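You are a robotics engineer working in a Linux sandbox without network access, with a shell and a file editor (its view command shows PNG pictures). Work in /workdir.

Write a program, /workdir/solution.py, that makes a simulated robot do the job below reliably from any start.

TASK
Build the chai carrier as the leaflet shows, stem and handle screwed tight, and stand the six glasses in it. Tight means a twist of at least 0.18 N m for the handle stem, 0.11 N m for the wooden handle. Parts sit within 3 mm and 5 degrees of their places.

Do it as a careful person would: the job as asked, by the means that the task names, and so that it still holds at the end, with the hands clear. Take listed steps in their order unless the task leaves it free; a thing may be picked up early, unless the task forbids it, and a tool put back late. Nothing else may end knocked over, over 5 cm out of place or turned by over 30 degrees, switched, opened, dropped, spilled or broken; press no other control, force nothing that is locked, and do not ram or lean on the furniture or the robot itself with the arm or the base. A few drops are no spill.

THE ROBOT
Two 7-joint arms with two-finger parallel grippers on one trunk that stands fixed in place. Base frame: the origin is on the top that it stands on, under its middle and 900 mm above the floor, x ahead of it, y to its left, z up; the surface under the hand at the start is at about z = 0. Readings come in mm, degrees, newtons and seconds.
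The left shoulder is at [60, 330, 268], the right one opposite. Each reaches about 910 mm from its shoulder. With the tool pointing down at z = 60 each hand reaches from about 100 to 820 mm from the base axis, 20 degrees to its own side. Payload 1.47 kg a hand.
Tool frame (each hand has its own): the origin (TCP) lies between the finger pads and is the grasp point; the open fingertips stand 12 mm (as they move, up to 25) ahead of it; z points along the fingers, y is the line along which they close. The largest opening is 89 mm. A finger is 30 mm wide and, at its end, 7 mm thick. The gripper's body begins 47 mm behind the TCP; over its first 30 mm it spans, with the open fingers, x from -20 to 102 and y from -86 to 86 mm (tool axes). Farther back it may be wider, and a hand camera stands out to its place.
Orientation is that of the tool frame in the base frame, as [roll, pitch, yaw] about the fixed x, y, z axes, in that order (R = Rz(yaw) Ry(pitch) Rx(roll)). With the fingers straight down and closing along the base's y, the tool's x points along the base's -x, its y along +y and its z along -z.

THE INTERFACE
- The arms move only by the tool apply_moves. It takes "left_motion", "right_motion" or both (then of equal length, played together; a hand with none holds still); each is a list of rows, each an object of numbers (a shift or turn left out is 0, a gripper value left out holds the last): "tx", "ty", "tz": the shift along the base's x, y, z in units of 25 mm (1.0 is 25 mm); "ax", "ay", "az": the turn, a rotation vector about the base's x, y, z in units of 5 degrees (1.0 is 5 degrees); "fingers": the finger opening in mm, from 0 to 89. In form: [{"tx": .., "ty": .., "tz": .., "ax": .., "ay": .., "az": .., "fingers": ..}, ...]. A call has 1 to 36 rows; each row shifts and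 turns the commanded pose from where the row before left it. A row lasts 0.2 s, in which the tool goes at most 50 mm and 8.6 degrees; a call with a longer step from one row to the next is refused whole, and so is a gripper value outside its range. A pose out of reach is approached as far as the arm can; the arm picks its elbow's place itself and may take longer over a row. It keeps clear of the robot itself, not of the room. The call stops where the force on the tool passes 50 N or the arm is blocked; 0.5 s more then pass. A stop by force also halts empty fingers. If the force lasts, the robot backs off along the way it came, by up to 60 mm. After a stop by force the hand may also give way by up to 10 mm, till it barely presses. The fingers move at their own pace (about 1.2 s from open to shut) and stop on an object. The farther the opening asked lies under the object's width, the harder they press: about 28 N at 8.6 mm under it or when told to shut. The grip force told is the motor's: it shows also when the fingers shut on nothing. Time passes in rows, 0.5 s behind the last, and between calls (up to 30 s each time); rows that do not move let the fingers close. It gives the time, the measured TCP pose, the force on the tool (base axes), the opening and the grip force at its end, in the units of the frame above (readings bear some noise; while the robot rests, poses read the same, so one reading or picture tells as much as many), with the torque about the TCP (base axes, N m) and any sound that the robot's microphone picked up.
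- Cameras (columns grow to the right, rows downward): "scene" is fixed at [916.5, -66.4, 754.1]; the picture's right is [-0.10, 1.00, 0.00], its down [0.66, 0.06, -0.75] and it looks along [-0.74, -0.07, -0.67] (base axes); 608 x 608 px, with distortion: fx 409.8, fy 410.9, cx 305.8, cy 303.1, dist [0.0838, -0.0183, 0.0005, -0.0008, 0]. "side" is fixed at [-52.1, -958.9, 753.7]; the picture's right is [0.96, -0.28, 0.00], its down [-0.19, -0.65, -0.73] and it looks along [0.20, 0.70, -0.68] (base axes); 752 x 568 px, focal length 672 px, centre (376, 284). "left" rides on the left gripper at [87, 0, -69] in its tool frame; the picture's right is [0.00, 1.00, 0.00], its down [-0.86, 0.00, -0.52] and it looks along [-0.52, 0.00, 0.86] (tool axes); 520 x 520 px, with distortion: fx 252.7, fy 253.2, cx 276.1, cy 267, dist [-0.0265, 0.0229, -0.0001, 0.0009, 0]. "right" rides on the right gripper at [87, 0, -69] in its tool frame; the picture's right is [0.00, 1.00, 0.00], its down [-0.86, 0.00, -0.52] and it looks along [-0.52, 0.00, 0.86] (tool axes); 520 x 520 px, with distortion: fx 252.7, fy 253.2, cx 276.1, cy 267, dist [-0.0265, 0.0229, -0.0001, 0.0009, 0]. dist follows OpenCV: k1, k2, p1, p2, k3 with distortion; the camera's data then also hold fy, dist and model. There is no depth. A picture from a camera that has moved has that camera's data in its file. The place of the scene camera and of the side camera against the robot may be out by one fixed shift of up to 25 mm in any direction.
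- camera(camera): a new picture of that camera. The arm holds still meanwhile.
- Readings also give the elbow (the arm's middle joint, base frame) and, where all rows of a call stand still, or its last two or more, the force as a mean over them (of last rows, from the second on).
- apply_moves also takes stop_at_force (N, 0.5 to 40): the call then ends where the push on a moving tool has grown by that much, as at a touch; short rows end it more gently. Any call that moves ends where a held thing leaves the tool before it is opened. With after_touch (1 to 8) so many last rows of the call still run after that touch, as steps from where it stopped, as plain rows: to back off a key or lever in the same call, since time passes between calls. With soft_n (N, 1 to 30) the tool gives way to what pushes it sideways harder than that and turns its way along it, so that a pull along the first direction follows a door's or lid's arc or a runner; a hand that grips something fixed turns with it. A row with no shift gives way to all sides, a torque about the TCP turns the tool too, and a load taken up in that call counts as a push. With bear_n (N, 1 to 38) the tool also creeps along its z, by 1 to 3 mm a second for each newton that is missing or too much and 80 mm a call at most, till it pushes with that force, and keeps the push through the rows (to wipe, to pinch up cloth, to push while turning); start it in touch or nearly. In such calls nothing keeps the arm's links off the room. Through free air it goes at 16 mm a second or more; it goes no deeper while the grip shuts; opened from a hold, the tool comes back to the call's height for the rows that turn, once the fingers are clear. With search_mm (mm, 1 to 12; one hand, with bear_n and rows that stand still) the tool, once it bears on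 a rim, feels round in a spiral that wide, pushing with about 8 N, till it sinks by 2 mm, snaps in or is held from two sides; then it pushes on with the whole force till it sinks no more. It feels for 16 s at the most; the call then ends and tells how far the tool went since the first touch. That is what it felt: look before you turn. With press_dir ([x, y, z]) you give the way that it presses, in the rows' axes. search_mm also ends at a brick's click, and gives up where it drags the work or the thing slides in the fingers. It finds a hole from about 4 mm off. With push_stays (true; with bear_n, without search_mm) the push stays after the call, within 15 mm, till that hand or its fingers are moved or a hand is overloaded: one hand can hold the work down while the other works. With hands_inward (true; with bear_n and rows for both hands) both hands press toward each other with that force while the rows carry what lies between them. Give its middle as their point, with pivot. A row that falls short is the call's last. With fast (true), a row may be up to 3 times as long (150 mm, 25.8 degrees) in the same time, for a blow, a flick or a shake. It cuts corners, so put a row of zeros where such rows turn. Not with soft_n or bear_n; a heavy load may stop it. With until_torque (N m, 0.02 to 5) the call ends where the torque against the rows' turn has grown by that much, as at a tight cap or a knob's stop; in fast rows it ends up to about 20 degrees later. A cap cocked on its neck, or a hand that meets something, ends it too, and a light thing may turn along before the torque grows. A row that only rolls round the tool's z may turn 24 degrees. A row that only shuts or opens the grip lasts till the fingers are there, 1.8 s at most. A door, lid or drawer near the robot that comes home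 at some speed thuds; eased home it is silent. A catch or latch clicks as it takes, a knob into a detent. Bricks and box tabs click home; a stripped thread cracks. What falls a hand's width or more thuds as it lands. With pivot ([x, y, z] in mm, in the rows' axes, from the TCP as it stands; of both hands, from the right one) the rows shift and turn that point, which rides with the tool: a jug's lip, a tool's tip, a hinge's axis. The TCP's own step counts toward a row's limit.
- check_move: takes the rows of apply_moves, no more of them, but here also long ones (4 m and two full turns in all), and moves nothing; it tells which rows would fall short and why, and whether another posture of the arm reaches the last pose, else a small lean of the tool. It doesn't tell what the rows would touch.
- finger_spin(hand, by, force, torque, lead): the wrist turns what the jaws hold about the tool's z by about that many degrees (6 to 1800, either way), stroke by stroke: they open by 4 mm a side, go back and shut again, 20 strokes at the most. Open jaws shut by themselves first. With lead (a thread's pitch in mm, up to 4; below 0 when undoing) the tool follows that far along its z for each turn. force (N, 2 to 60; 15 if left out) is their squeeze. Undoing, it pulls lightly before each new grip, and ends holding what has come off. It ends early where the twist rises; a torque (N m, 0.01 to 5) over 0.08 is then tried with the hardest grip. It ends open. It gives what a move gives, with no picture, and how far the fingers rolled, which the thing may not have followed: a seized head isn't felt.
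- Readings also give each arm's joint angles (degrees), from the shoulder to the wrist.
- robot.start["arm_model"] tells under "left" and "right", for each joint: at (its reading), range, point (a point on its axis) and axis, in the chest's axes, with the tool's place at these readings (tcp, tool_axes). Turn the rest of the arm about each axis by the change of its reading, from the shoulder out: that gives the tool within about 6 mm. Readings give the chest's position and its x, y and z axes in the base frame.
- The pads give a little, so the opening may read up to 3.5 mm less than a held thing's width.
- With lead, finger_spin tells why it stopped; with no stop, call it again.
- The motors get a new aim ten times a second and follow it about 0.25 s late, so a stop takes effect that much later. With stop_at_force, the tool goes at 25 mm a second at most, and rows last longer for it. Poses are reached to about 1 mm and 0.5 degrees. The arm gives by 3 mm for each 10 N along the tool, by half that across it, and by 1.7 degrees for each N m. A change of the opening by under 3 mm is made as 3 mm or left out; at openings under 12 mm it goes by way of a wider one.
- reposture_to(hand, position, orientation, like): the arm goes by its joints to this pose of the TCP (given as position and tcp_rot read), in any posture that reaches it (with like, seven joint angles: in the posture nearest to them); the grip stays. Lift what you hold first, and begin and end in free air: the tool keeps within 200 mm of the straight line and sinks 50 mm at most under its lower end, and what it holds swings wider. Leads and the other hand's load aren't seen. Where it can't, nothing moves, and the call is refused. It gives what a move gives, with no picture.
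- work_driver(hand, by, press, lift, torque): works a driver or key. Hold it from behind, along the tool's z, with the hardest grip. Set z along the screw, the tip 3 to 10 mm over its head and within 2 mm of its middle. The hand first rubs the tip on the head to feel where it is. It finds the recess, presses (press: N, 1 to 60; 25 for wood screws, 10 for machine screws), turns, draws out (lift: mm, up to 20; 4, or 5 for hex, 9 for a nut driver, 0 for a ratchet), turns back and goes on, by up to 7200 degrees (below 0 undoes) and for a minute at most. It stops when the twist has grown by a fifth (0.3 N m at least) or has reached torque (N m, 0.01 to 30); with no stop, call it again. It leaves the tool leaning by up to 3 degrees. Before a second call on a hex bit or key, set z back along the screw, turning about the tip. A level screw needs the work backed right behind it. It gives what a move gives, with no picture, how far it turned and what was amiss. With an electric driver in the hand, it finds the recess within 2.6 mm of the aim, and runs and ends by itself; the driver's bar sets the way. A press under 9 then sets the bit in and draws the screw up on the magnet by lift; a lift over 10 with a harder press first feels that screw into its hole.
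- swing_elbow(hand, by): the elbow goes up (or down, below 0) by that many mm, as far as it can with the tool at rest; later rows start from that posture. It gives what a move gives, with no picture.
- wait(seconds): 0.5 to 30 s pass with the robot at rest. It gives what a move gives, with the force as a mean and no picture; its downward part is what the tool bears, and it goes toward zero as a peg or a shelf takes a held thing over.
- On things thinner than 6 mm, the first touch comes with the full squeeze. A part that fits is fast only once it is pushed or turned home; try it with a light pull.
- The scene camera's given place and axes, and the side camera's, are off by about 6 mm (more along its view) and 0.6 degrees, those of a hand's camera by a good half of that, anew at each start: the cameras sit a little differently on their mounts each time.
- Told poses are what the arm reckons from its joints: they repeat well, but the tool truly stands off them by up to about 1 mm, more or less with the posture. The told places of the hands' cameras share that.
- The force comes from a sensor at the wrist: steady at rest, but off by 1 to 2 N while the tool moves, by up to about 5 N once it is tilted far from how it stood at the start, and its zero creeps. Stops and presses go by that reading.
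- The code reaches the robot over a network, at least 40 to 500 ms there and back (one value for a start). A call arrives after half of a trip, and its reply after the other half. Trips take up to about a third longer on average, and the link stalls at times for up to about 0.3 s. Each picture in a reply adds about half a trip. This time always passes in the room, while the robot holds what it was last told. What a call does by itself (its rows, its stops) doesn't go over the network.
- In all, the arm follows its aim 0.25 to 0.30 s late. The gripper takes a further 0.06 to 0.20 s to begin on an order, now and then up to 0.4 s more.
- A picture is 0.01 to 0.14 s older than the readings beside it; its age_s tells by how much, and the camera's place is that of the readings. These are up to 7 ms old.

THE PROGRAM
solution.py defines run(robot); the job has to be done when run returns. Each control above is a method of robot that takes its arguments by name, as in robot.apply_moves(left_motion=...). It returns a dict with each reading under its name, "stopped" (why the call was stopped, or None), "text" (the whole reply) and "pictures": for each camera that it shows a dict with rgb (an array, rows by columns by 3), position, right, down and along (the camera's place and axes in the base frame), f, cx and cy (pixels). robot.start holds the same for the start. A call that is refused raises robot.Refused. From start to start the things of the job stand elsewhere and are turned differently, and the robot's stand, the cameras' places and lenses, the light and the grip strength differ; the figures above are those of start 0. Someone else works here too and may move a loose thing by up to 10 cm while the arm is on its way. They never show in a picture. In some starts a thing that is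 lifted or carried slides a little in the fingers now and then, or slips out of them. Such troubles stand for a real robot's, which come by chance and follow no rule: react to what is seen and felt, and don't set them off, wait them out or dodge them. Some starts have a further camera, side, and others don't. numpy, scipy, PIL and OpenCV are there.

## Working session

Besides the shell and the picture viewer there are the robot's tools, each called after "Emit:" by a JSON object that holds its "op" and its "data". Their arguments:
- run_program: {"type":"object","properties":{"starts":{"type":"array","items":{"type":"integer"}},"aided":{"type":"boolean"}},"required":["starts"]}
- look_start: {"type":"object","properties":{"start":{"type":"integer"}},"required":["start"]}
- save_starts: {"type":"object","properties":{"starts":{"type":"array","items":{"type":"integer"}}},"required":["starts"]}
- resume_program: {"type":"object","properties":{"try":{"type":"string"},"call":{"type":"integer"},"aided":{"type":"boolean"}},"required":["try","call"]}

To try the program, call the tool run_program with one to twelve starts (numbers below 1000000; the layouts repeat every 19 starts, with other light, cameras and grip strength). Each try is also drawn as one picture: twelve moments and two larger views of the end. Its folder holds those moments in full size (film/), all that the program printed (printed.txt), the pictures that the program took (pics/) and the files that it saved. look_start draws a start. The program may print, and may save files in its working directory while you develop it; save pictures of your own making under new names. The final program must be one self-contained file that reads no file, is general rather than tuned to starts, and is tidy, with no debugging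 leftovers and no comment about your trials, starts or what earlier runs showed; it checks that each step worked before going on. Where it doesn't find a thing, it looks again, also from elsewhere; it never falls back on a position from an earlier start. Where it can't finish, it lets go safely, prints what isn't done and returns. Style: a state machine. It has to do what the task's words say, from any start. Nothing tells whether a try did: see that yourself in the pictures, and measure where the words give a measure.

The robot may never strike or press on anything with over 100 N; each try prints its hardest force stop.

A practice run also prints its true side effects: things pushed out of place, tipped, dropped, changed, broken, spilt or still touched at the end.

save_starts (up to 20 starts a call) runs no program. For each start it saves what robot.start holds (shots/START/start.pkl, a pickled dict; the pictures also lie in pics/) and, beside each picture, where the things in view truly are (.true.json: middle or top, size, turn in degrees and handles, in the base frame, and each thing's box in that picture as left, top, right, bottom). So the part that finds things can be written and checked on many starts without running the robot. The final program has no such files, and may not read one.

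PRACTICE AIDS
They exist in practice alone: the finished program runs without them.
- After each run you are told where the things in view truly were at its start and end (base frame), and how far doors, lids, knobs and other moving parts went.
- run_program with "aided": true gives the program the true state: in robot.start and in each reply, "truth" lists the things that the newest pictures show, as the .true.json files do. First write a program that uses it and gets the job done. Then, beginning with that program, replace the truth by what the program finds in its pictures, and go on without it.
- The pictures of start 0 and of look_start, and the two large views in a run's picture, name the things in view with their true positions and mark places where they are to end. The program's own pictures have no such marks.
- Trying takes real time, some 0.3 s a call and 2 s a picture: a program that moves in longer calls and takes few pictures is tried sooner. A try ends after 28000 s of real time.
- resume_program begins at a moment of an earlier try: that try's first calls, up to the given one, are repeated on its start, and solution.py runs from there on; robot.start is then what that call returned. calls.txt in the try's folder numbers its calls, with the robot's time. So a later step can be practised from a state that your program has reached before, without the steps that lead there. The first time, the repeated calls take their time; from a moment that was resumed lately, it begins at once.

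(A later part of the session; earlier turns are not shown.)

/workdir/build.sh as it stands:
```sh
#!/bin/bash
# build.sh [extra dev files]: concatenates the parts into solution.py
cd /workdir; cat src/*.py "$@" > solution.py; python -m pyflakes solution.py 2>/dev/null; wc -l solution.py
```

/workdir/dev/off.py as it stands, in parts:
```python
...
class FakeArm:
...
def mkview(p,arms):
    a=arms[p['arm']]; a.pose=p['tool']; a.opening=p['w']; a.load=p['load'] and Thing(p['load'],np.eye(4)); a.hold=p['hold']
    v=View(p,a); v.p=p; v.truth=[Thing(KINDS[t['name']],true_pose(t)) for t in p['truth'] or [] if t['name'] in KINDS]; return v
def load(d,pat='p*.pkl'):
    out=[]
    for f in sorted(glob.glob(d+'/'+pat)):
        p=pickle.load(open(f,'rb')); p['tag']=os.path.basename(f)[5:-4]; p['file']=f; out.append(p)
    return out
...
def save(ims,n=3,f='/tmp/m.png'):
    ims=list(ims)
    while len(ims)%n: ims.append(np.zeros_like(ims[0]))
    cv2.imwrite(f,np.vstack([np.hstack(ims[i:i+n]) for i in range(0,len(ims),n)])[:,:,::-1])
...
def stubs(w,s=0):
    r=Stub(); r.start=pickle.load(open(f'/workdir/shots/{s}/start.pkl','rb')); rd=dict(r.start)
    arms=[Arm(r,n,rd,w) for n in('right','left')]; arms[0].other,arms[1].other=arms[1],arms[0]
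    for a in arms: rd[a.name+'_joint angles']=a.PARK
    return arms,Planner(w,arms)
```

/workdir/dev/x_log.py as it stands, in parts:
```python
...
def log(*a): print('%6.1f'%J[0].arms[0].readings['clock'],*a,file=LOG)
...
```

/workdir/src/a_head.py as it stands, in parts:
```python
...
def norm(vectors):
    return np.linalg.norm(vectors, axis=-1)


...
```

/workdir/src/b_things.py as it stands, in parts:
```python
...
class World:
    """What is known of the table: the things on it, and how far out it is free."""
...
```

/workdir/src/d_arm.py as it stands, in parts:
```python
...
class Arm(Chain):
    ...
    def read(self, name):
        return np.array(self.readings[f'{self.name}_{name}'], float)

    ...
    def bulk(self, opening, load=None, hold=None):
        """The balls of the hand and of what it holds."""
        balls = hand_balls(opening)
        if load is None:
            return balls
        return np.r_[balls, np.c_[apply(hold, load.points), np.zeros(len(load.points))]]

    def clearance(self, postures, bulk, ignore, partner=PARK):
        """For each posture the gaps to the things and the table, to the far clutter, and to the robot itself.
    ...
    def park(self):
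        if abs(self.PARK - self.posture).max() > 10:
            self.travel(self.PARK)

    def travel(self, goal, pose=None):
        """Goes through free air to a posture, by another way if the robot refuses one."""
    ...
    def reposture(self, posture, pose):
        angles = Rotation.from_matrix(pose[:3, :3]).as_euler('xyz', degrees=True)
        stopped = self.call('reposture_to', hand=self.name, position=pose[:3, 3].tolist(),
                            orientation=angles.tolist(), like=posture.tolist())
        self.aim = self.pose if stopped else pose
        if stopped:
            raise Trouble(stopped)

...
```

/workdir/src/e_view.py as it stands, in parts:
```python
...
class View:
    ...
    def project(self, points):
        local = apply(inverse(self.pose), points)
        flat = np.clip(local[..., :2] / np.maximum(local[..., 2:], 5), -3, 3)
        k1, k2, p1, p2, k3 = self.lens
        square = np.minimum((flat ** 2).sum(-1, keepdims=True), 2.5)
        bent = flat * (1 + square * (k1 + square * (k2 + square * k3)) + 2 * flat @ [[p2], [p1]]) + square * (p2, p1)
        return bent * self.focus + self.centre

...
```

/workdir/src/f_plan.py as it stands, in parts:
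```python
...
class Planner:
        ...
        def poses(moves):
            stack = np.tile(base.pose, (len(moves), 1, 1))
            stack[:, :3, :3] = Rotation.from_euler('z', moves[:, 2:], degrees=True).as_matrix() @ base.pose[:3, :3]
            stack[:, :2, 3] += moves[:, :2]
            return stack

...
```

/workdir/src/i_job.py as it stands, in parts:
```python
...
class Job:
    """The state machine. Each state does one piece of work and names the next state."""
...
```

```bash
cd /workdir && for r in 031_start123 031_start134 031_start108; do echo == $r; grep -n "REFUSED\|TROUBLE" runs/$r/log.txt | cut -c1-260 | head -14; done; grep -h REFUSED runs/03[01]_*/log.txt | sed 's/.*refused: //' | cut -c1-60 | sort | uniq -c
```

```text
== 031_start123
17: 110.4   REFUSED reposture_to was refused: it found no way there; nothing moved left [  3.7 -29.9   0.2 124.9   0.   85.   53.6] -> [ -58.    10.7   41.3  147.6   43.8  103.1 -158.2] other [-85.  -29.9  -2.2 124.9  -1.1  85.1   1.3]
18: 112.2   REFUSED reposture_to was refused: it found no way there; nothing moved left [  3.7 -29.9   0.2 124.9   0.   85.   53.6] -> [ -58.    10.7   41.3  147.6   43.8  103.1 -158.2] other [-85.  -29.9  -2.2 124.9  -1.1  85.1   1.3]
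19: 113.2   REFUSED reposture_to was refused: it found no way there; nothing moved left [  3.7 -29.9   0.2 124.9   0.   85.   53.6] -> [ -58.    10.7   41.3  147.6   43.8  103.1 -158.2] other [-85.  -29.9  -2.2 124.9  -1.1  85.1   1.3]
20: 114.2   REFUSED reposture_to was refused: it found no way there; nothing moved left [  3.7 -29.9   0.2 124.9   0.   85.   53.6] -> [ -58.    10.7   41.3  147.6   43.8  103.1 -158.2] other [-85.  -29.9  -2.2 124.9  -1.1  85.1   1.3]
21: 115.2   REFUSED reposture_to was refused: it found no way there; nothing moved left [  3.7 -29.9   0.2 124.9   0.   85.   53.6] -> [ -58.    10.7   41.3  147.6   43.8  103.1 -158.2] other [-85.  -29.9  -2.2 124.9  -1.1  85.1   1.3]
22: 115.2 TROUBLE in set_aside : the left hand cannot get there
37: 198.5   REFUSED reposture_to was refused: it found no way there; nothing moved left [  3.1 -29.9   0.1 125.    0.1  85.   54. ] -> [ -58.    13.4   42.1  144.9   43.8  102.2 -156.3] other [-84.7 -30.1  -2.5 125.   -1.1  84.9   1.2]
38: 199.6   REFUSED reposture_to was refused: it found no way there; nothing moved left [  3.1 -29.9   0.1 125.    0.1  85.   54. ] -> [ -58.    13.4   42.1  144.9   43.8  102.2 -156.3] other [-84.7 -30.1  -2.5 125.   -1.1  84.9   1.2]
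39: 200.6   REFUSED reposture_to was refused: it found no way there; nothing moved left [  3.1 -29.9   0.1 125.    0.1  85.   54. ] -> [ -58.    13.4   42.1  144.9   43.8  102.2 -156.3] other [-84.7 -30.1  -2.5 125.   -1.1  84.9   1.2]
40: 201.6   REFUSED reposture_to was refused: it found no way there; nothing moved left [  3.1 -29.9   0.1 125.    0.1  85.   54. ] -> [ -58.    13.4   42.1  144.9   43.8  102.2 -156.3] other [-84.7 -30.1  -2.5 125.   -1.1  84.9   1.2]
41: 202.8   REFUSED reposture_to was refused: it found no way there; nothing moved left [  3.1 -29.9   0.1 125.    0.1  85.   54. ] -> [ -58.    13.4   42.1  144.9   43.8  102.2 -156.3] other [-84.7 -30.1  -2.5 125.   -1.1  84.9   1.2]
42: 202.8 TROUBLE in set_aside : the left hand cannot get there
57: 284.6   REFUSED reposture_to was refused: it found no way there; nothing moved left [ 54.   -9.9   4.5 100.    0.7  89.8  40.6] -> [  61.7   34.     2.3   85.7   30.3  112.  -148.1] other [-84.8 -30.   -2.4 124.9  -1.   85.    1.1]
58: 286.5   REFUSED reposture_to was refused: it found no way there; nothing moved left [ 51.6 -10.1   2.3 100.    0.3  90.   40.5] -> [  61.7   34.     2.3   85.7   30.3  112.  -148.1] other [-84.8 -30.   -2.4 124.9  -1.   85.    1.1]
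== 031_start134
16: 116.3   REFUSED reposture_to was refused: it found no way there; nothing moved left [  32.4  -28.    -3.7  153.3   26.8   92.2 -146.9] -> [ 56.9   0.    0.  124.9  -2.2 100.   -2.5] other [-85.1 -30.1  -2.  125.1  -1.   84.9   1.3]
17: 116.3   REFUSED reposture_to was refused: it found no way there; nothing moved left [  32.4  -28.    -3.7  153.3   26.8   92.2 -146.9] -> [ 44.7 -30.    0.  125.    0.   85.   -2.5] other [-85.1 -30.1  -2.  125.1  -1.   84.9   1.3]
18: 116.3   REFUSED reposture_to was refused: it found no way there; nothing moved left [  32.4  -28.    -3.7  153.3   26.8   92.2 -146.9] -> [ 44.7 -30.    0.  125.    0.   85.   -2.5] other [-85.1 -30.1  -2.  125.1  -1.   84.9   1.3]
19: 116.3   REFUSED reposture_to was refused: it found no way there; nothing moved left [  32.4  -28.    -3.7  153.3   26.8   92.2 -146.9] -> [ 44.7 -30.    0.  125.    0.   85.   -2.5] other [-85.1 -30.1  -2.  125.1  -1.   84.9   1.3]
20: 116.3   REFUSED reposture_to was refused: it found no way there; nothing moved left [  32.4  -28.    -3.7  153.3   26.8   92.2 -146.9] -> [ 44.7 -30.    0.  125.    0.   85.   -2.5] other [-85.1 -30.1  -2.  125.1  -1.   84.9   1.3]
21: 116.3   REFUSED reposture_to was refused: it found no way there; nothing moved left [  32.4  -28.    -3.7  153.3   26.8   92.2 -146.9] -> [ 82.8 -13.3   0.4 140.1 -25.   91.6 -28.7] other [-85.1 -30.1  -2.  125.1  -1.   84.9   1.3]
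22: 116.3   REFUSED reposture_to was refused: it found no way there; nothing moved left [  32.4  -28.    -3.7  153.3   26.8   92.2 -146.9] -> [ 57.6 -30.    0.  125.    0.   85.  -28.7] other [-85.1 -30.1  -2.  125.1  -1.   84.9   1.3]
23: 116.3   REFUSED reposture_to was refused: it found no way there; nothing moved left [  32.4  -28.    -3.7  153.3   26.8   92.2 -146.9] -> [ 57.6 -30.    0.  125.    0.   85.  -28.7] other [-85.1 -30.1  -2.  125.1  -1.   84.9   1.3]
24: 116.3   REFUSED reposture_to was refused: it found no way there; nothing moved left [  32.4  -28.    -3.7  153.3   26.8   92.2 -146.9] -> [ 57.6 -30.    0.  125.    0.   85.  -28.7] other [-85.1 -30.1  -2.  125.1  -1.   84.9   1.3]
25: 116.3   REFUSED reposture_to was refused: it found no way there; nothing moved left [  32.4  -28.    -3.7  153.3   26.8   92.2 -146.9] -> [ 57.6 -30.    0.  125.    0.   85.  -28.7] other [-85.1 -30.1  -2.  125.1  -1.   84.9   1.3]
26: 116.3   REFUSED reposture_to was refused: it found no way there; nothing moved left [  32.4  -28.    -3.7  153.3   26.8   92.2 -146.9] -> [ 43.4  -1.7  -0.1 127.1   9.5  98.7  10.9] other [-85.1 -30.1  -2.  125.1  -1.   84.9   1.3]
27: 116.3   REFUSED reposture_to was refused: it found no way there; nothing moved left [  32.4  -28.    -3.7  153.3   26.8   92.2 -146.9] -> [ 37.9 -30.    0.  125.    0.   85.   10.9] other [-85.1 -30.1  -2.  125.1  -1.   84.9   1.3]
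28: 116.3   REFUSED reposture_to was refused: it found no way there; nothing moved left [  32.4  -28.    -3.7  153.3   26.8   92.2 -146.9] -> [ 37.9 -30.    0.  125.    0.   85.   10.9] other [-85.1 -30.1  -2.  125.1  -1.   84.9   1.3]
29: 116.3   REFUSED reposture_to was refused: it found no way there; nothing moved left [  32.4  -28.    -3.7  153.3   26.8   92.2 -146.9] -> [ 37.9 -30.    0.  125.    0.   85.   10.9] other [-85.1 -30.1  -2.  125.1  -1.   84.9   1.3]
== 031_start108
111: 476.1 TROUBLE in stand_glass : injected drop
145: 594.5 TROUBLE in stand_glass : injected drop
206: 837.9 TROUBLE in start_thread : injected drop
214: 878.2 TROUBLE in set_aside : no grip moves the handle
222: 917.6 TROUBLE in set_aside : no grip moves the handle
230: 959.6 TROUBLE in set_aside : no grip moves the handle
238:1001.0 TROUBLE in set_aside : no grip moves the handle
246:1041.4 TROUBLE in set_aside : no grip moves the handle
254:1082.7 TROUBLE in set_aside : no grip moves the handle
      5 it found no way there; nothing moved left [  3.1 -29.9   0.1
      5 it found no way there; nothing moved left [  3.7 -29.9   0.2
     15 it found no way there; nothing moved left [  32.2  -27.9   -
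     15 it found no way there; nothing moved left [  32.4  -28.    -
      1 it found no way there; nothing moved left [  32.5  -21.8   -
      1 it found no way there; nothing moved left [  34.5  -42.9   -
      1 it found no way there; nothing moved left [ 51.6 -10.1   2.3
      1 it found no way there; nothing moved left [ 51.8  -1.5   5.7
      1 it found no way there; nothing moved left [ 54.   -9.9   4.5
      6 it found no way there; nothing moved left [ 63.9  -8.5   4.8
      5 it found no way there; nothing moved left [ 72.3   8.5   5. 
      1 it found no way there; nothing moved right [  48.7   43.5   
      5 it found no way there; nothing moved right [ 36.1 -45.5   4.
```

```bash
cd /workdir && cat > dev/c2.py <<'EOF'
exec(open('/workdir/dev/off.py').read())
import re
w=World(); arms,pl=stubs(w); A={a.name:a for a in arms}
def vec(s): return np.array(s.split(),float)
def stats(a,q0,q1):
    Q=np.linspace(q0,q1,41); P=a.poses(Q)[:,:3,3]; d=P[-1]-P[0]; t=np.clip((P-P[0])@d/max(d@d,1e-6),0,1)
    dev=norm(P-P[0]-t[:,None]*d).max(); sink=min(P[0,2],P[-1,2])-P[:,2].min(); c=a.clearance(Q,a.bulk(50),[])[:,2]
    return dev,sink,c[0],c.min(),c[-1],abs(q1-q0)[:6].max(),abs(q1-q0)[6]
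R={}
for f in sorted(glob.glob('/workdir/runs/0[23]*/log.txt')):
    for l in open(f):
        m=re.search(r'REFUSED reposture.*moved (\w+) \[(.*?)\] -> \[(.*?)\] other',l)
        if m: R.setdefault((f.split('/')[3],m[1],tuple(vec(m[2]).round(-1)),tuple(vec(m[3]).round(-1))),(m[1],vec(m[2]),vec(m[3])))
print(len(R))
for k,(n,q0,q1) in R.items():
    if k[0]>='026': print(k[0],n[0],q0.round(),q1.round(),np.array(stats(A[n],q0,q1)).round())
S=[]
for f in sorted(glob.glob('/workdir/runs/03*/moves.txt')):
    last={}
    for l in open(f):
        m=re.search(r'^\s*\S+ (\w+) (\w+) .* q \[(.*?)\]',l)
        if not m: continue
        q=vec(m[3])
        if m[1]=='reposture_to' and m[2] in last: S.append(stats(A[m[2]],last[m[2]],q))
        last[m[2]]=q
S=np.array(S); print(len(S)); 
for i,n in enumerate('dev sink c0 cmin c1 dq dq7'.split()): print(n,np.percentile(S[:,i],[0,1,10,50,90,99,100]))
EOF
export OMP_NUM_THREADS=1 OPENBLAS_NUM_THREADS=1; python dev/c2.py | cut -c1-190
```

```text
51
026_start101 l [  57.    7.    1.  119.   38.   84. -137.] [ 57.   6.   0. 117.  -2. 101.  -2.] [ 17.  12.  51.  51.  51.  40. 134.]
026_start103 l [  35.  -43.   -2.  156.    6.   78. -148.] [ 67. -34.   1. 152. -11.  72. 132.] [  5.   2.  51.  51.  51.  33. 280.]
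026_start105 l [ 39. -26.   1. 146.   4.  91.   5.] [  60.   32.   -0.   89.   28.  113. -153.] [ 35.   0.  51.  51.  51.  58. 157.]
026_start106 r [  38.   -9.   -0.  139.   43.   77. -132.] [ 57.  -6.  -0. 132.  19.  95.  22.] [ 14.   4.  51.  51.  51.  25. 154.]
026_start96 l [  33.  -28.   -3.  153.   27.   92. -147.] [ 57.   0.   0. 125.  -2. 100.  -3.] [ 13.   0.  51.  51.  51.  29. 144.]
026_start96 l [  33.  -28.   -3.  153.   27.   92. -147.] [ 45. -30.   0. 125.   0.  85.  -3.] [ 20.   0.  51.  51.  51.  28. 144.]
026_start96 l [  33.  -28.   -3.  153.   27.   92. -147.] [ 83. -13.   0. 140. -25.  92. -29.] [ 37.  19.  51.  21.  21.  52. 118.]
026_start96 l [  33.  -28.   -3.  153.   27.   92. -147.] [ 58. -30.   0. 125.   0.  85. -29.] [ 22.   0.  51.  51.  51.  28. 118.]
026_start96 l [  33.  -28.   -3.  153.   27.   92. -147.] [ 43.  -2.  -0. 127.   9.  99.  11.] [  7.   0.  51.  51.  51.  26. 158.]
026_start96 l [  33.  -28.   -3.  153.   27.   92. -147.] [ 38. -30.   0. 125.   0.  85.  11.] [ 19.   0.  51.  51.  51.  28. 158.]
030_start107 l [ 64.  -8.   5. 128. -28.  88. 138.] [ 60.  -1.  -0. 121.   0. 106.   0.] [ 13.   9.  51.  51.  51.  28. 137.]
030_start107 l [ 64.  -8.   5. 128. -28.  88. 138.] [ 62. -10.   0. 100.   0.  90.   0.] [ 12.   0.  51.  51.  51.  28. 137.]
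030_start107 l [ 64.  -8.   5. 128. -28.  88. 138.] [ 48.  -4.  -0. 124.  13. 103.  16.] [ 26.  16.  51.  51.  51.  41. 122.]
030_start115 l [  32.  -28.   -4.  153.   27.   92. -147.] [ 57.   0.   0. 125.  -2. 100.  -3.] [ 13.   0.  51.  51.  51.  29. 144.]
030_start115 l [  32.  -28.   -4.  153.   27.   92. -147.] [ 45. -30.   0. 125.   0.  85.  -3.] [ 21.   0.  51.  51.  51.  28. 144.]
030_start115 l [  32.  -28.   -4.  153.   27.   92. -147.] [ 83. -13.   0. 140. -25.  92. -29.] [ 37.  19.  51.  21.  21.  52. 118.]
030_start115 l [  32.  -28.   -4.  153.   27.   92. -147.] [ 58. -30.   0. 125.   0.  85. -29.] [ 23.   0.  51.  51.  51.  28. 118.]
030_start115 l [  32.  -28.   -4.  153.   27.   92. -147.] [ 43.  -2.  -0. 127.  10.  99.  11.] [  7.   0.  51.  51.  51.  26. 158.]
030_start115 l [  32.  -28.   -4.  153.   27.   92. -147.] [ 38. -30.   0. 125.   0.  85.  11.] [ 20.   0.  51.  51.  51.  28. 158.]
031_start113 l [ 72.   8.   5. 116. -30.  92. 147.] [ 58.  18.  -0. 101.  -1. 106.  -2.] [  6.   5.  12.  12.  51.  28. 148.]
031_start113 l [ 72.   8.   5. 116. -30.  92. 147.] [ 65. -10.   0. 100.   0.  90.  -2.] [ 11.   0.  12.  12.  51.  30. 148.]
031_start113 l [  32.  -22.   -2.  141.   32.   84. -131.] [ 55.  -3.   0. 122.  -4. 106.  -4.] [ 20.  10.  51.  51.  51.  36. 126.]
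031_start117 r [  49.   44.   10.   56.   16.   90. -111.] [ 47.  21.  -0. 104.  72.  61.  64.] [ 37.   0.  51.  51.  51.  56. 174.]
031_start122 l [  34.  -43.   -2.  156.    6.   79. -148.] [ 67. -34.   1. 152. -11.  72. 132.] [  5.   2.  51.  51.  51.  33. 280.]
031_start122 l [ 52.  -2.   6. 120. -20.  95. 150.] [ 37.  -4.  -0. 123.   5. 105.   6.] [ 11.   6.  51.  51.  51.  25. 144.]
031_start123 l [  4. -30.   0. 125.   0.  85.  54.] [ -58.   11.   41.  148.   44.  103. -158.] [ 65.  24.  51.  48.  49.  62. 212.]
031_start123 l [  3. -30.   0. 125.   0.  85.  54.] [ -58.   13.   42.  145.   44.  102. -156.] [ 64.  25.  51.  51.  51.  61. 210.]
031_start123 l [ 54. -10.   4. 100.   1.  90.  41.] [  62.   34.    2.   86.   30.  112. -148.] [ 15.   0.  51.   8.  42.  44. 189.]
031_start134 l [  32.  -28.   -4.  153.   27.   92. -147.] [ 57.   0.   0. 125.  -2. 100.  -2.] [ 13.   0.  51.  51.  51.  29. 144.]
031_start134 l [  32.  -28.   -4.  153.   27.   92. -147.] [ 45. -30.   0. 125.   0.  85.  -2.] [ 20.   0.  51.  51.  51.  28. 144.]
031_start134 l [  32.  -28.   -4.  153.   27.   92. -147.] [ 83. -13.   0. 140. -25.  92. -29.] [ 37.  19.  51.  21.  21.  52. 118.]
031_start134 l [  32.  -28.   -4.  153.   27.   92. -147.] [ 58. -30.   0. 125.   0.  85. -29.] [ 23.   0.  51.  51.  51.  28. 118.]
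031_start134 l [  32.  -28.   -4.  153.   27.   92. -147.] [ 43.  -2.  -0. 127.  10.  99.  11.] [  7.   0.  51.  51.  51.  26. 158.]
031_start134 l [  32.  -28.   -4.  153.   27.   92. -147.] [ 38. -30.   0. 125.   0.  85.  11.] [ 20.   0.  51.  51.  51.  28. 158.]
031_start134 r [ 36. -46.   4. 163. -12.  76. 134.] [  40.  -30.    0.  125.    0.   85. -143.] [  5.   0.  51.  51.  51.  38. 277.]
1912
dev [  0.    1.4   5.   21.5  67.8  80.2 133.2]
sink [ 0.   0.   0.   0.   0.   9.8 28.1]
c0 [-1.4 14.8 51.1 51.1 51.2 51.2 51.2]
cmin [-5.3 10.6 47.1 51.1 51.1 51.2 51.2]
c1 [-5.3 14.4 51.1 51.1 51.2 51.2 51.2]
dq [ 0.   9.3 26.3 39.6 63.8 67.9 70. ]
dq7 [  0.    0.    0.7  57.8 154.7 306.9 307.4]
```

```bash
cd /workdir && cat > dev/x_rep.py <<'EOF'
np.set_printoptions(precision=0,suppress=True,linewidth=200)
def run(robot):
    j=Job(robot); R,L=j.arms
    for a in j.arms: a.park()
    cases=[(L,[32.4,-28,-3.7,153.3,26.8,92.2,-146.9],[56.9,0,0,124.9,-2.2,100,-2.5]),
           (L,[64,-8,5,128,-28,88,138],[60,-1,0,121,0,106,0]),
           (L,[3.7,-29.9,.2,124.9,0,85,53.6],[-58,10.7,41.3,147.6,43.8,103.1,-158.2]),
           (L,[54,-10,4,100,1,90,41],[62,34,2,86,30,112,-148]),
           (L,[35,-43,-2,156,6,78,-148],[67,-34,1,152,-11,72,132]),
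           (R,[36,-46,4,163,-12,76,134],[40,-30,0,125,0,85,-143]),
           (R,[38,-9,0,139,43,77,-132],[57,-6,0,132,19,95,22])]
    for a,A,B in cases:
        A,B=np.array(A,float),np.array(B,float); a.other.park()
        print(a.name,A,B,a.poses(np.array([A,B]))[:,:3,3].ravel())
        for n in (1,2,3,4):
            try: a.travel(A)
            except Refusal as e: print('  cannot reach A',e); break
            out=[]
            for q in np.linspace(A,B,n+1)[1:]:
                try: a.reposture(q,a.poses(q[None])[0]); out.append('ok%s'%(a.posture-q))
                except Refusal as e: out.append('REF'); break
            print('  ',n,*out)
            if out[-1]!='REF': break
EOF
./build.sh dev/x_rep.py
```

```text
1643 solution.py
```

Emit:
{"op": "run_program", "data": {"starts": [0]}}

```text
start 0: the program ran to its end; ended at 80 s after 26 calls; force stops 0; side effects: none; picture: runs/032_start0/film.png
truly, at the start (base frame, mm): carrier base middle [274.0, -200.0, 39.0], turned -90.0 degrees; glass rack middle [235.0, -527.0, 23.0], turned -101.0 degrees; brass pillar middle [429.0, -380.0, 36.0], turned 90.0 degrees; brass pillar middle [429.0, -420.0, 36.0], turned 90.0 degrees; brass pillar middle [429.0, -460.0, 36.0], turned 90.0 degrees; brass pillar middle [429.0, -500.0, 36.0], turned 90.0 degrees; chai glass middle [25.0, -160.0, 43.0], turned -34.0 degrees; chai glass middle [417.0, -12.0, 43.0], turned 159.0 degrees; chai glass middle [178.0, -12.0, 43.0], turned -57.0 degrees; chai glass middle [397.0, 263.0, 43.0], turned 88.0 degrees; chai glass middle [278.0, 202.0, 43.0], turned 43.0 degrees; chai glass middle [322.0, 101.0, 43.0], turned -10.0 degrees; handle stem middle [420.0, -199.0, 13.0], turned 58.0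 degrees; wooden handle middle [429.0, -552.0, 32.0], turned 0.0 degrees; parts board middle [429.0, -470.0, 12.0], turned -90.0 degrees; leaflet middle [591.0, -21.0, 133.0], turned -91.0 degrees
truly, at the end (base frame, mm): carrier base middle [274.0, -200.0, 39.0], turned -90.0 degrees; glass rack middle [235.0, -527.0, 23.0], turned -101.0 degrees; brass pillar middle [429.0, -380.0, 36.0], turned 90.0 degrees; brass pillar middle [429.0, -420.0, 36.0], turned 90.0 degrees; brass pillar middle [429.0, -460.0, 36.0], turned 90.0 degrees; brass pillar middle [429.0, -500.0, 36.0], turned 90.0 degrees; chai glass middle [25.0, -160.0, 43.0], turned -34.0 degrees; chai glass middle [417.0, -12.0, 43.0], turned 159.0 degrees; chai glass middle [178.0, -12.0, 43.0], turned -57.0 degrees; chai glass middle [397.0, 263.0, 43.0], turned 88.0 degrees; chai glass middle [278.0, 202.0, 43.0], turned 43.0 degrees; chai glass middle [322.0, 101.0, 43.0], turned -10.0 degrees; handle stem middle [420.0, -199.0, 13.0], turned 58.0 degrees; wooden handle middle [429.0, -552.0, 32.0], turned 0.0 degrees
truly, parts that move: spray bottle trigger turns from 0 (shut) to 20 (open) degrees: -0 at the start, -0 to -0 on the way, -0 at the end
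left [  32.  -28.   -4.  153.   27.   92. -147.] [ 57.   0.   0. 125.  -2. 100.  -2.] [143. 153. 200. 209. 120. 200.]
   1 ok[-4.  0.  4. -0.  0.  0.  0.]
left [ 64.  -8.   5. 128. -28.  88. 138.] [ 60.  -1.   0. 121.   0. 106.   0.] [279.  80. 234. 189. 106. 232.]
   1 ok[-2.  0.  2. -0. -0.  0. -0.]
left [  4. -30.   0. 125.   0.  85.  54.] [ -58.   11.   41.  148.   44.  103. -158.] [383. 308. 349. 252. 193. 200.]
   1 ok[ 3.  0. -3. -0.  0.  0. -0.]
left [ 54. -10.   4. 100.   1.  90.  41.] [  62.   34.    2.   86.   30.  112. -148.] [277. -29. 396. 126. -97. 198.]
   1 ok[ 0.  0. -0. -0.  0.  0. -0.]
left [  35.  -43.   -2.  156.    6.   78. -148.] [ 67. -34.   1. 152. -11.  72. 132.] [223. 192. 200. 193. 112. 195.]
   1 ok[-2.  0.  1.  0.  1. -0. -1.]
right [ 36. -46.   4. 163. -12.  76. 134.] [  40.  -30.    0.  125.    0.   85. -143.] [ 237. -253.  172.  307. -123.  349.]
   1 ok[ 2.  0. -1.  0. -0.  0.  1.]
right [  38.   -9.    0.  139.   43.   77. -132.] [ 57.  -6.   0. 132.  19.  95.  22.] [212. -18. 196. 126. -78. 201.]
   1 ok[-2. -0.  3.  0.  0.  0.  0.]
```

```bash
cd /workdir && for r in 031_start123 031_start134 030_start107 031_start113 031_start117 031_start122; do echo == $r; grep -B3 -A1 "REFUSED" runs/$r/log.txt | awk '/REFUSED/{if(!p)print substr($0,1,20),"REFUSED..."; p=1; next}{p=0; print substr($0,1,150)}' | head -14; done
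```

```text
== 031_start123
  97.9   picture 13 grasp
  97.9   follow stem[ 215. -113.   13.] moved [ 0.2 -1.3] true-est [-2.5  0.5  0.2] yaw -14.0 est -14.4 tilt 91 score 0.70 seen 1.00
 103.9   grasped w 24.9 hold [-67.8   0.   14.4] F [ 0.3 -0.2  0.1] q [ 66.8  22.1   1.3 124.9   1.   33.5  53. ]
 110.4   REFUSED rep REFUSED...
 115.2 TROUBLE in set_aside : the left hand cannot get there
--
 183.1   picture 21 grasp
 183.1   follow stem[ 214. -117.   13.] moved [ 0.3 -0.1] true-est [-1.8  0.4  0.2] yaw -104.0 est -13.8 tilt 90 score 0.71 seen 1.00
 190.0   grasped w 24.9 hold [-68.    0.   14.7] F [-0.4  0.5  0.6] q [ 65.9  22.6   2.5 124.    0.3  34.2  54. ]
 198.5   REFUSED rep REFUSED...
 202.8 TROUBLE in set_aside : the left hand cannot get there
--
 272.0   picture 29 grasp
 272.0   follow stem[ 213. -117.   13.] moved [ 2.2 -0.9] true-est [-3.3  0.9  0.2] yaw -104.0 est -14.3 tilt 90 score 0.73 seen 0.91
== 031_start134
 106.7   picture 13 grasp
 106.7   follow stem[111. 147.  13.] moved [1.3 0.1] true-est [-2.1  0.7  0.2] yaw 11.0 est 11.4 tilt 91 score 0.73 seen 1.00
 113.0   grasped w 24.8 hold [41.8  0.  66.7] F [ 0.3 -0.7 -0.2] q [  35.2    3.1   -1.9  159.5   36.3   59.6 -166.1]
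 116.3   REFUSED rep REFUSED...
 123.9   picture 14 carry
--
 295.9   picture 28 grasp
 295.9   follow rack[ 222. -335.   23.] moved [-0.9  1.2] true-est [ 1.2 -2.2  0. ] yaw -91.0 est 88.6 tilt 0 score 0.68 seen 0.95
 302.0   grasped w 43.7 hold [72.6  0.  39.9] F [-0.4 -1.   0.2] q [ 33.4 -22.2   7.2 175.8 -18.7  41.2 146.6]
 305.6   REFUSED rep REFUSED...
 305.6 TROUBLE in fit_part : the right hand cannot get there
== 030_start107
 780.6   picture 74 grasp
 780.6   follow glass[290. 105.  24.] moved [ 1.5 -2.7] true-est [2.7 2.2 0.6] yaw -31.0 est -118.7 tilt 85 score 0.53 seen 1.00
 786.4   grasped w 57.2 hold [44.4  0.  49.9] F [-0.3  0.1  0.6] q [ 64.6  15.6   1.3 137.4 -36.1  58.8 155. ]
 790.1   REFUSED rep REFUSED...
 795.4   picture 75 carry
== 031_start113
 278.7   picture 27 grasp
 278.7   follow stem[275.  45.  13.] moved [-3.5 -1.3] true-est [-0.6  2.3  0.2] yaw 150.0 est -119.8 tilt 90 score 0.81 seen 1.00
 285.5   grasped w 25.2 hold [41.2  0.  66.6] F [ 0.6 -1.6 -0.4] q [ 72.4  27.4   3.1 121.1 -33.1  71.8 158.3]
 289.1   REFUSED rep REFUSED...
 294.7   picture 28 carry
--
 926.0   picture 78 grasp
 926.0   follow glass[200.  75.  24.] moved [ 5.5 -2.5] true-est [-2.8  0.   0.6] yaw 117.0 est 29.2 tilt 85 score 0.54 seen 1.00
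 933.1   grasped w 57.4 hold [44.7  0.  50.7] F [0.2 1.  0.2] q [  35.4    7.1   -0.5  150.2   45.9   52.3 -154.2]
 937.0   REFUSED rep REFUSED...
 942.4   picture 79 carry
== 031_start117
 803.4   picture 68 grasp
 803.4   follow glass[328. 240.  24.] moved [ 0.5 -2. ] true-est [-0.9  1.5  0.6] yaw -88.0 est 165.8 tilt 85 score 0.46 seen 1.00
 810.2   grasped w 57.2 hold [57.1  0.  37.6] F [ 0.5 -0.4  0.8] q [  50.4   52.9    7.2   72.    18.5   65.1 -119.9]
 814.9   REFUSED rep REFUSED...
 822.4   picture 69 carry
== 031_start122
 115.1   picture 13 grasp
 115.1   follow stem[206. 194.  13.] moved [0.8 0.1] true-est [-1.1 -0.7  0.2] yaw -179.0 est -178.9 tilt 91 score 0.84 seen 1.00
 122.0   grasped w 17.9 hold [-33.8   0.    9.6] F [ 0.1  0.  -0.1] q [  38.2  -15.9   -4.2  170.7   11.1   37.2 -154.4]
 125.6   REFUSED rep REFUSED...
 133.8   picture 14 carry
--
 906.8   picture 72 grasp
 906.8   follow glass[305. 135.  24.] moved [ 2.  -1.6] true-est [-2.1  0.6 -0.4] yaw 154.0 est -91.2 tilt 85 score 0.47 seen 1.00
 913.9   grasped w 57.3 hold [44.7  0.  50.3] F [0.5 0.1 0.1] q [ 52.1  19.8   3.5 130.1 -25.   65.6 162.2]
 918.0   REFUSED rep REFUSED...
 925.4   picture 73 carry
```

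```bash
cd /workdir && for r in 108 109 110 134 122; do echo == $r; grep -A40 "DROP handle" runs/031_start$r/log.txt | grep "ODD\|parts\|picture\|TROUBLE\|follow\|grasped" | head -7 | sed 's/ base.*handle\[/ handle[/' | cut -c1-170; done; ls runs/031_start108/p*.pkl | tail -40 | head -8
```

```text
== 108
 837.9 TROUBLE in start_thread : injected drop
 859.0   follow deck[208. -92.  31.] moved [-0.6 -0.3]  score 0.65 seen 1.00
 878.2   follow deck[208. -92.  31.] moved [0.1 0.5]  score 0.68 seen 1.00
 878.2   parts True handle[ 465. -507.   16.]
 878.2 TROUBLE in set_aside : no grip moves the handle
 898.5   follow deck[208. -92.  31.] moved [-0.1 -0.8]  score 0.65 seen 1.00
 917.6   follow deck[208. -92.  31.] moved [0.1 0.6]  score 0.68 seen 1.00
== 109
 945.9 TROUBLE in start_thread : injected drop
 970.8   follow deck[ 275. -101.   31.] moved [1.1 1.7]  score 0.67 seen 1.00
 993.1   follow deck[ 276. -100.   31.] moved [-0.6 -1.3]  score 0.62 seen 1.00
 993.1   parts True handle[ 423. -410.   16.]
 993.1   ODD handle [422.0, -416.0, 28.0] yaw 2.0 tilt 93 miss 13 pic 76
 993.1 TROUBLE in set_aside : no grip moves the handle
1017.6   follow deck[ 275. -101.   31.] moved [0.6 1.4]  score 0.66 seen 1.00
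== 110
1261.2 TROUBLE in start_thread : injected drop
1285.6   follow deck[ 253. -112.   31.] moved [ 0.6 -0.9]  score 0.65 seen 1.00
1307.7   follow deck[ 254. -113.   31.] moved [-0.2  0.1]  score 0.60 seen 1.00
1307.7   parts True handle[ 427. -552.   16.]
1307.7   ODD handle [431.0, -564.0, 12.0] yaw 7.0 tilt 93 miss 14 pic 109
1321.2   picture 110 grasp
1321.2   follow handle[ 427. -552.   16.] moved [ 5.6 -2.3] true-est [ -1.8 -10.2  -4. ] yaw 7.0 est 8.0 tilt 93 score 0.29 seen 1.00
== 134
 852.4 TROUBLE in set_aside : injected drop
 873.5   follow deck[219. -35.  31.] moved [0.  1.2]  score 0.65 seen 1.00
 892.8   follow deck[219. -34.  31.] moved [-0.8  0.6]  score 0.66 seen 1.00
 892.8   parts True handle[ 408. -439.   16.]
 892.8   ODD handle [413.0, -452.0, 12.0] yaw 8.0 tilt 93 miss 14 pic 81
 903.2   picture 82 grasp
 903.2   follow handle[ 408. -439.   16.] moved [-0.  -3.4] true-est [ 5.  -9.3 -4. ] yaw 8.0 est 7.7 tilt 93 score 0.37 seen 1.00
== 122
1185.8 TROUBLE in start_thread : injected drop
1209.0   follow deck[ 272. -186.   31.] moved [0.3 1.1]  score 0.56 seen 1.00
1229.6   follow deck[ 272. -185.   31.] moved [-0.1 -1.1]  score 0.52 seen 1.00
1229.6   parts True handle[ 423. -632.   16.]
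1242.9   picture 98 grasp
1242.9   follow handle[ 423. -632.   16.] moved [ 3.  -9.5]  score 0.55 seen 1.00
1250.1   grasped w 23.7 hold [ 0.1  0.  30.2] F [-0.4 -1.   0.5] q [-37.9  21.   -2.4 126.1   1.2  33.  140. ]
runs/031_start108/p066_grasp.pkl
runs/031_start108/p067_carry.pkl
runs/031_start108/p068_confirm.pkl
runs/031_start108/p069_grasp.pkl
runs/031_start108/p070_sweep.pkl
runs/031_start108/p071_sweep.pkl
runs/031_start108/p072_sweep.pkl
runs/031_start108/p073_sweep.pkl
```

```bash
cd /workdir && cat > dev/c3.py <<'EOF'
exec(open('/workdir/dev/off.py').read())
ims=[]
for f,c in [('031_start108/p075',(465,-507,16)),('031_start109/p076',(422,-416,28)),('031_start110/p109',(431,-564,12)),('031_start110/p110',(431,-564,12)),('031_start134/p082',(413,-452,12)),('031_start122/p098',(423,-632,16))]:
    best=None; d,n=f.split('/'); n=int(n[1:])
    for k in ([n] if 'grasp' in glob.glob('/workdir/runs/'+f+'*')[0] else range(n-2,n+1)):
        p=pickle.load(open(glob.glob('/workdir/runs/%s/p%03d*'%(d,k))[0],'rb')); arms={x:FakeArm(x) for x in('left','right')}; arms[p['arm']].mount=p['mount']; v=mkview(p,arms)
        u=v.project(np.array([c],float))[0]; s=norm(u-260)
        if best is None or s<best[0]: best=s,u,p
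    _,u,p=best; x,y=np.clip(u.astype(int),60,459)
    print(f,[ (t['centre'],t['yaw'],t['tilt']) for t in p['truth'] if 'wooden' in t['name']])
    ims.append(cv2.resize(p['rgb'][y-60:y+60,x-60:x+60],None,fx=3.3,fy=3.3,interpolation=cv2.INTER_CUBIC))
save(ims,3)
EOF
python dev/c3.py
```

```text
031_start108/p075 []
031_start109/p076 [([422.0, -416.0, 28.0], 2.0, 93)]
031_start110/p109 [([431.0, -564.0, 12.0], 7.0, 93)]
031_start110/p110 [([431.0, -564.0, 12.0], 7.0, 93)]
031_start134/p082 [([413.0, -452.0, 12.0], 8.0, 93)]
031_start122/p098 []
```

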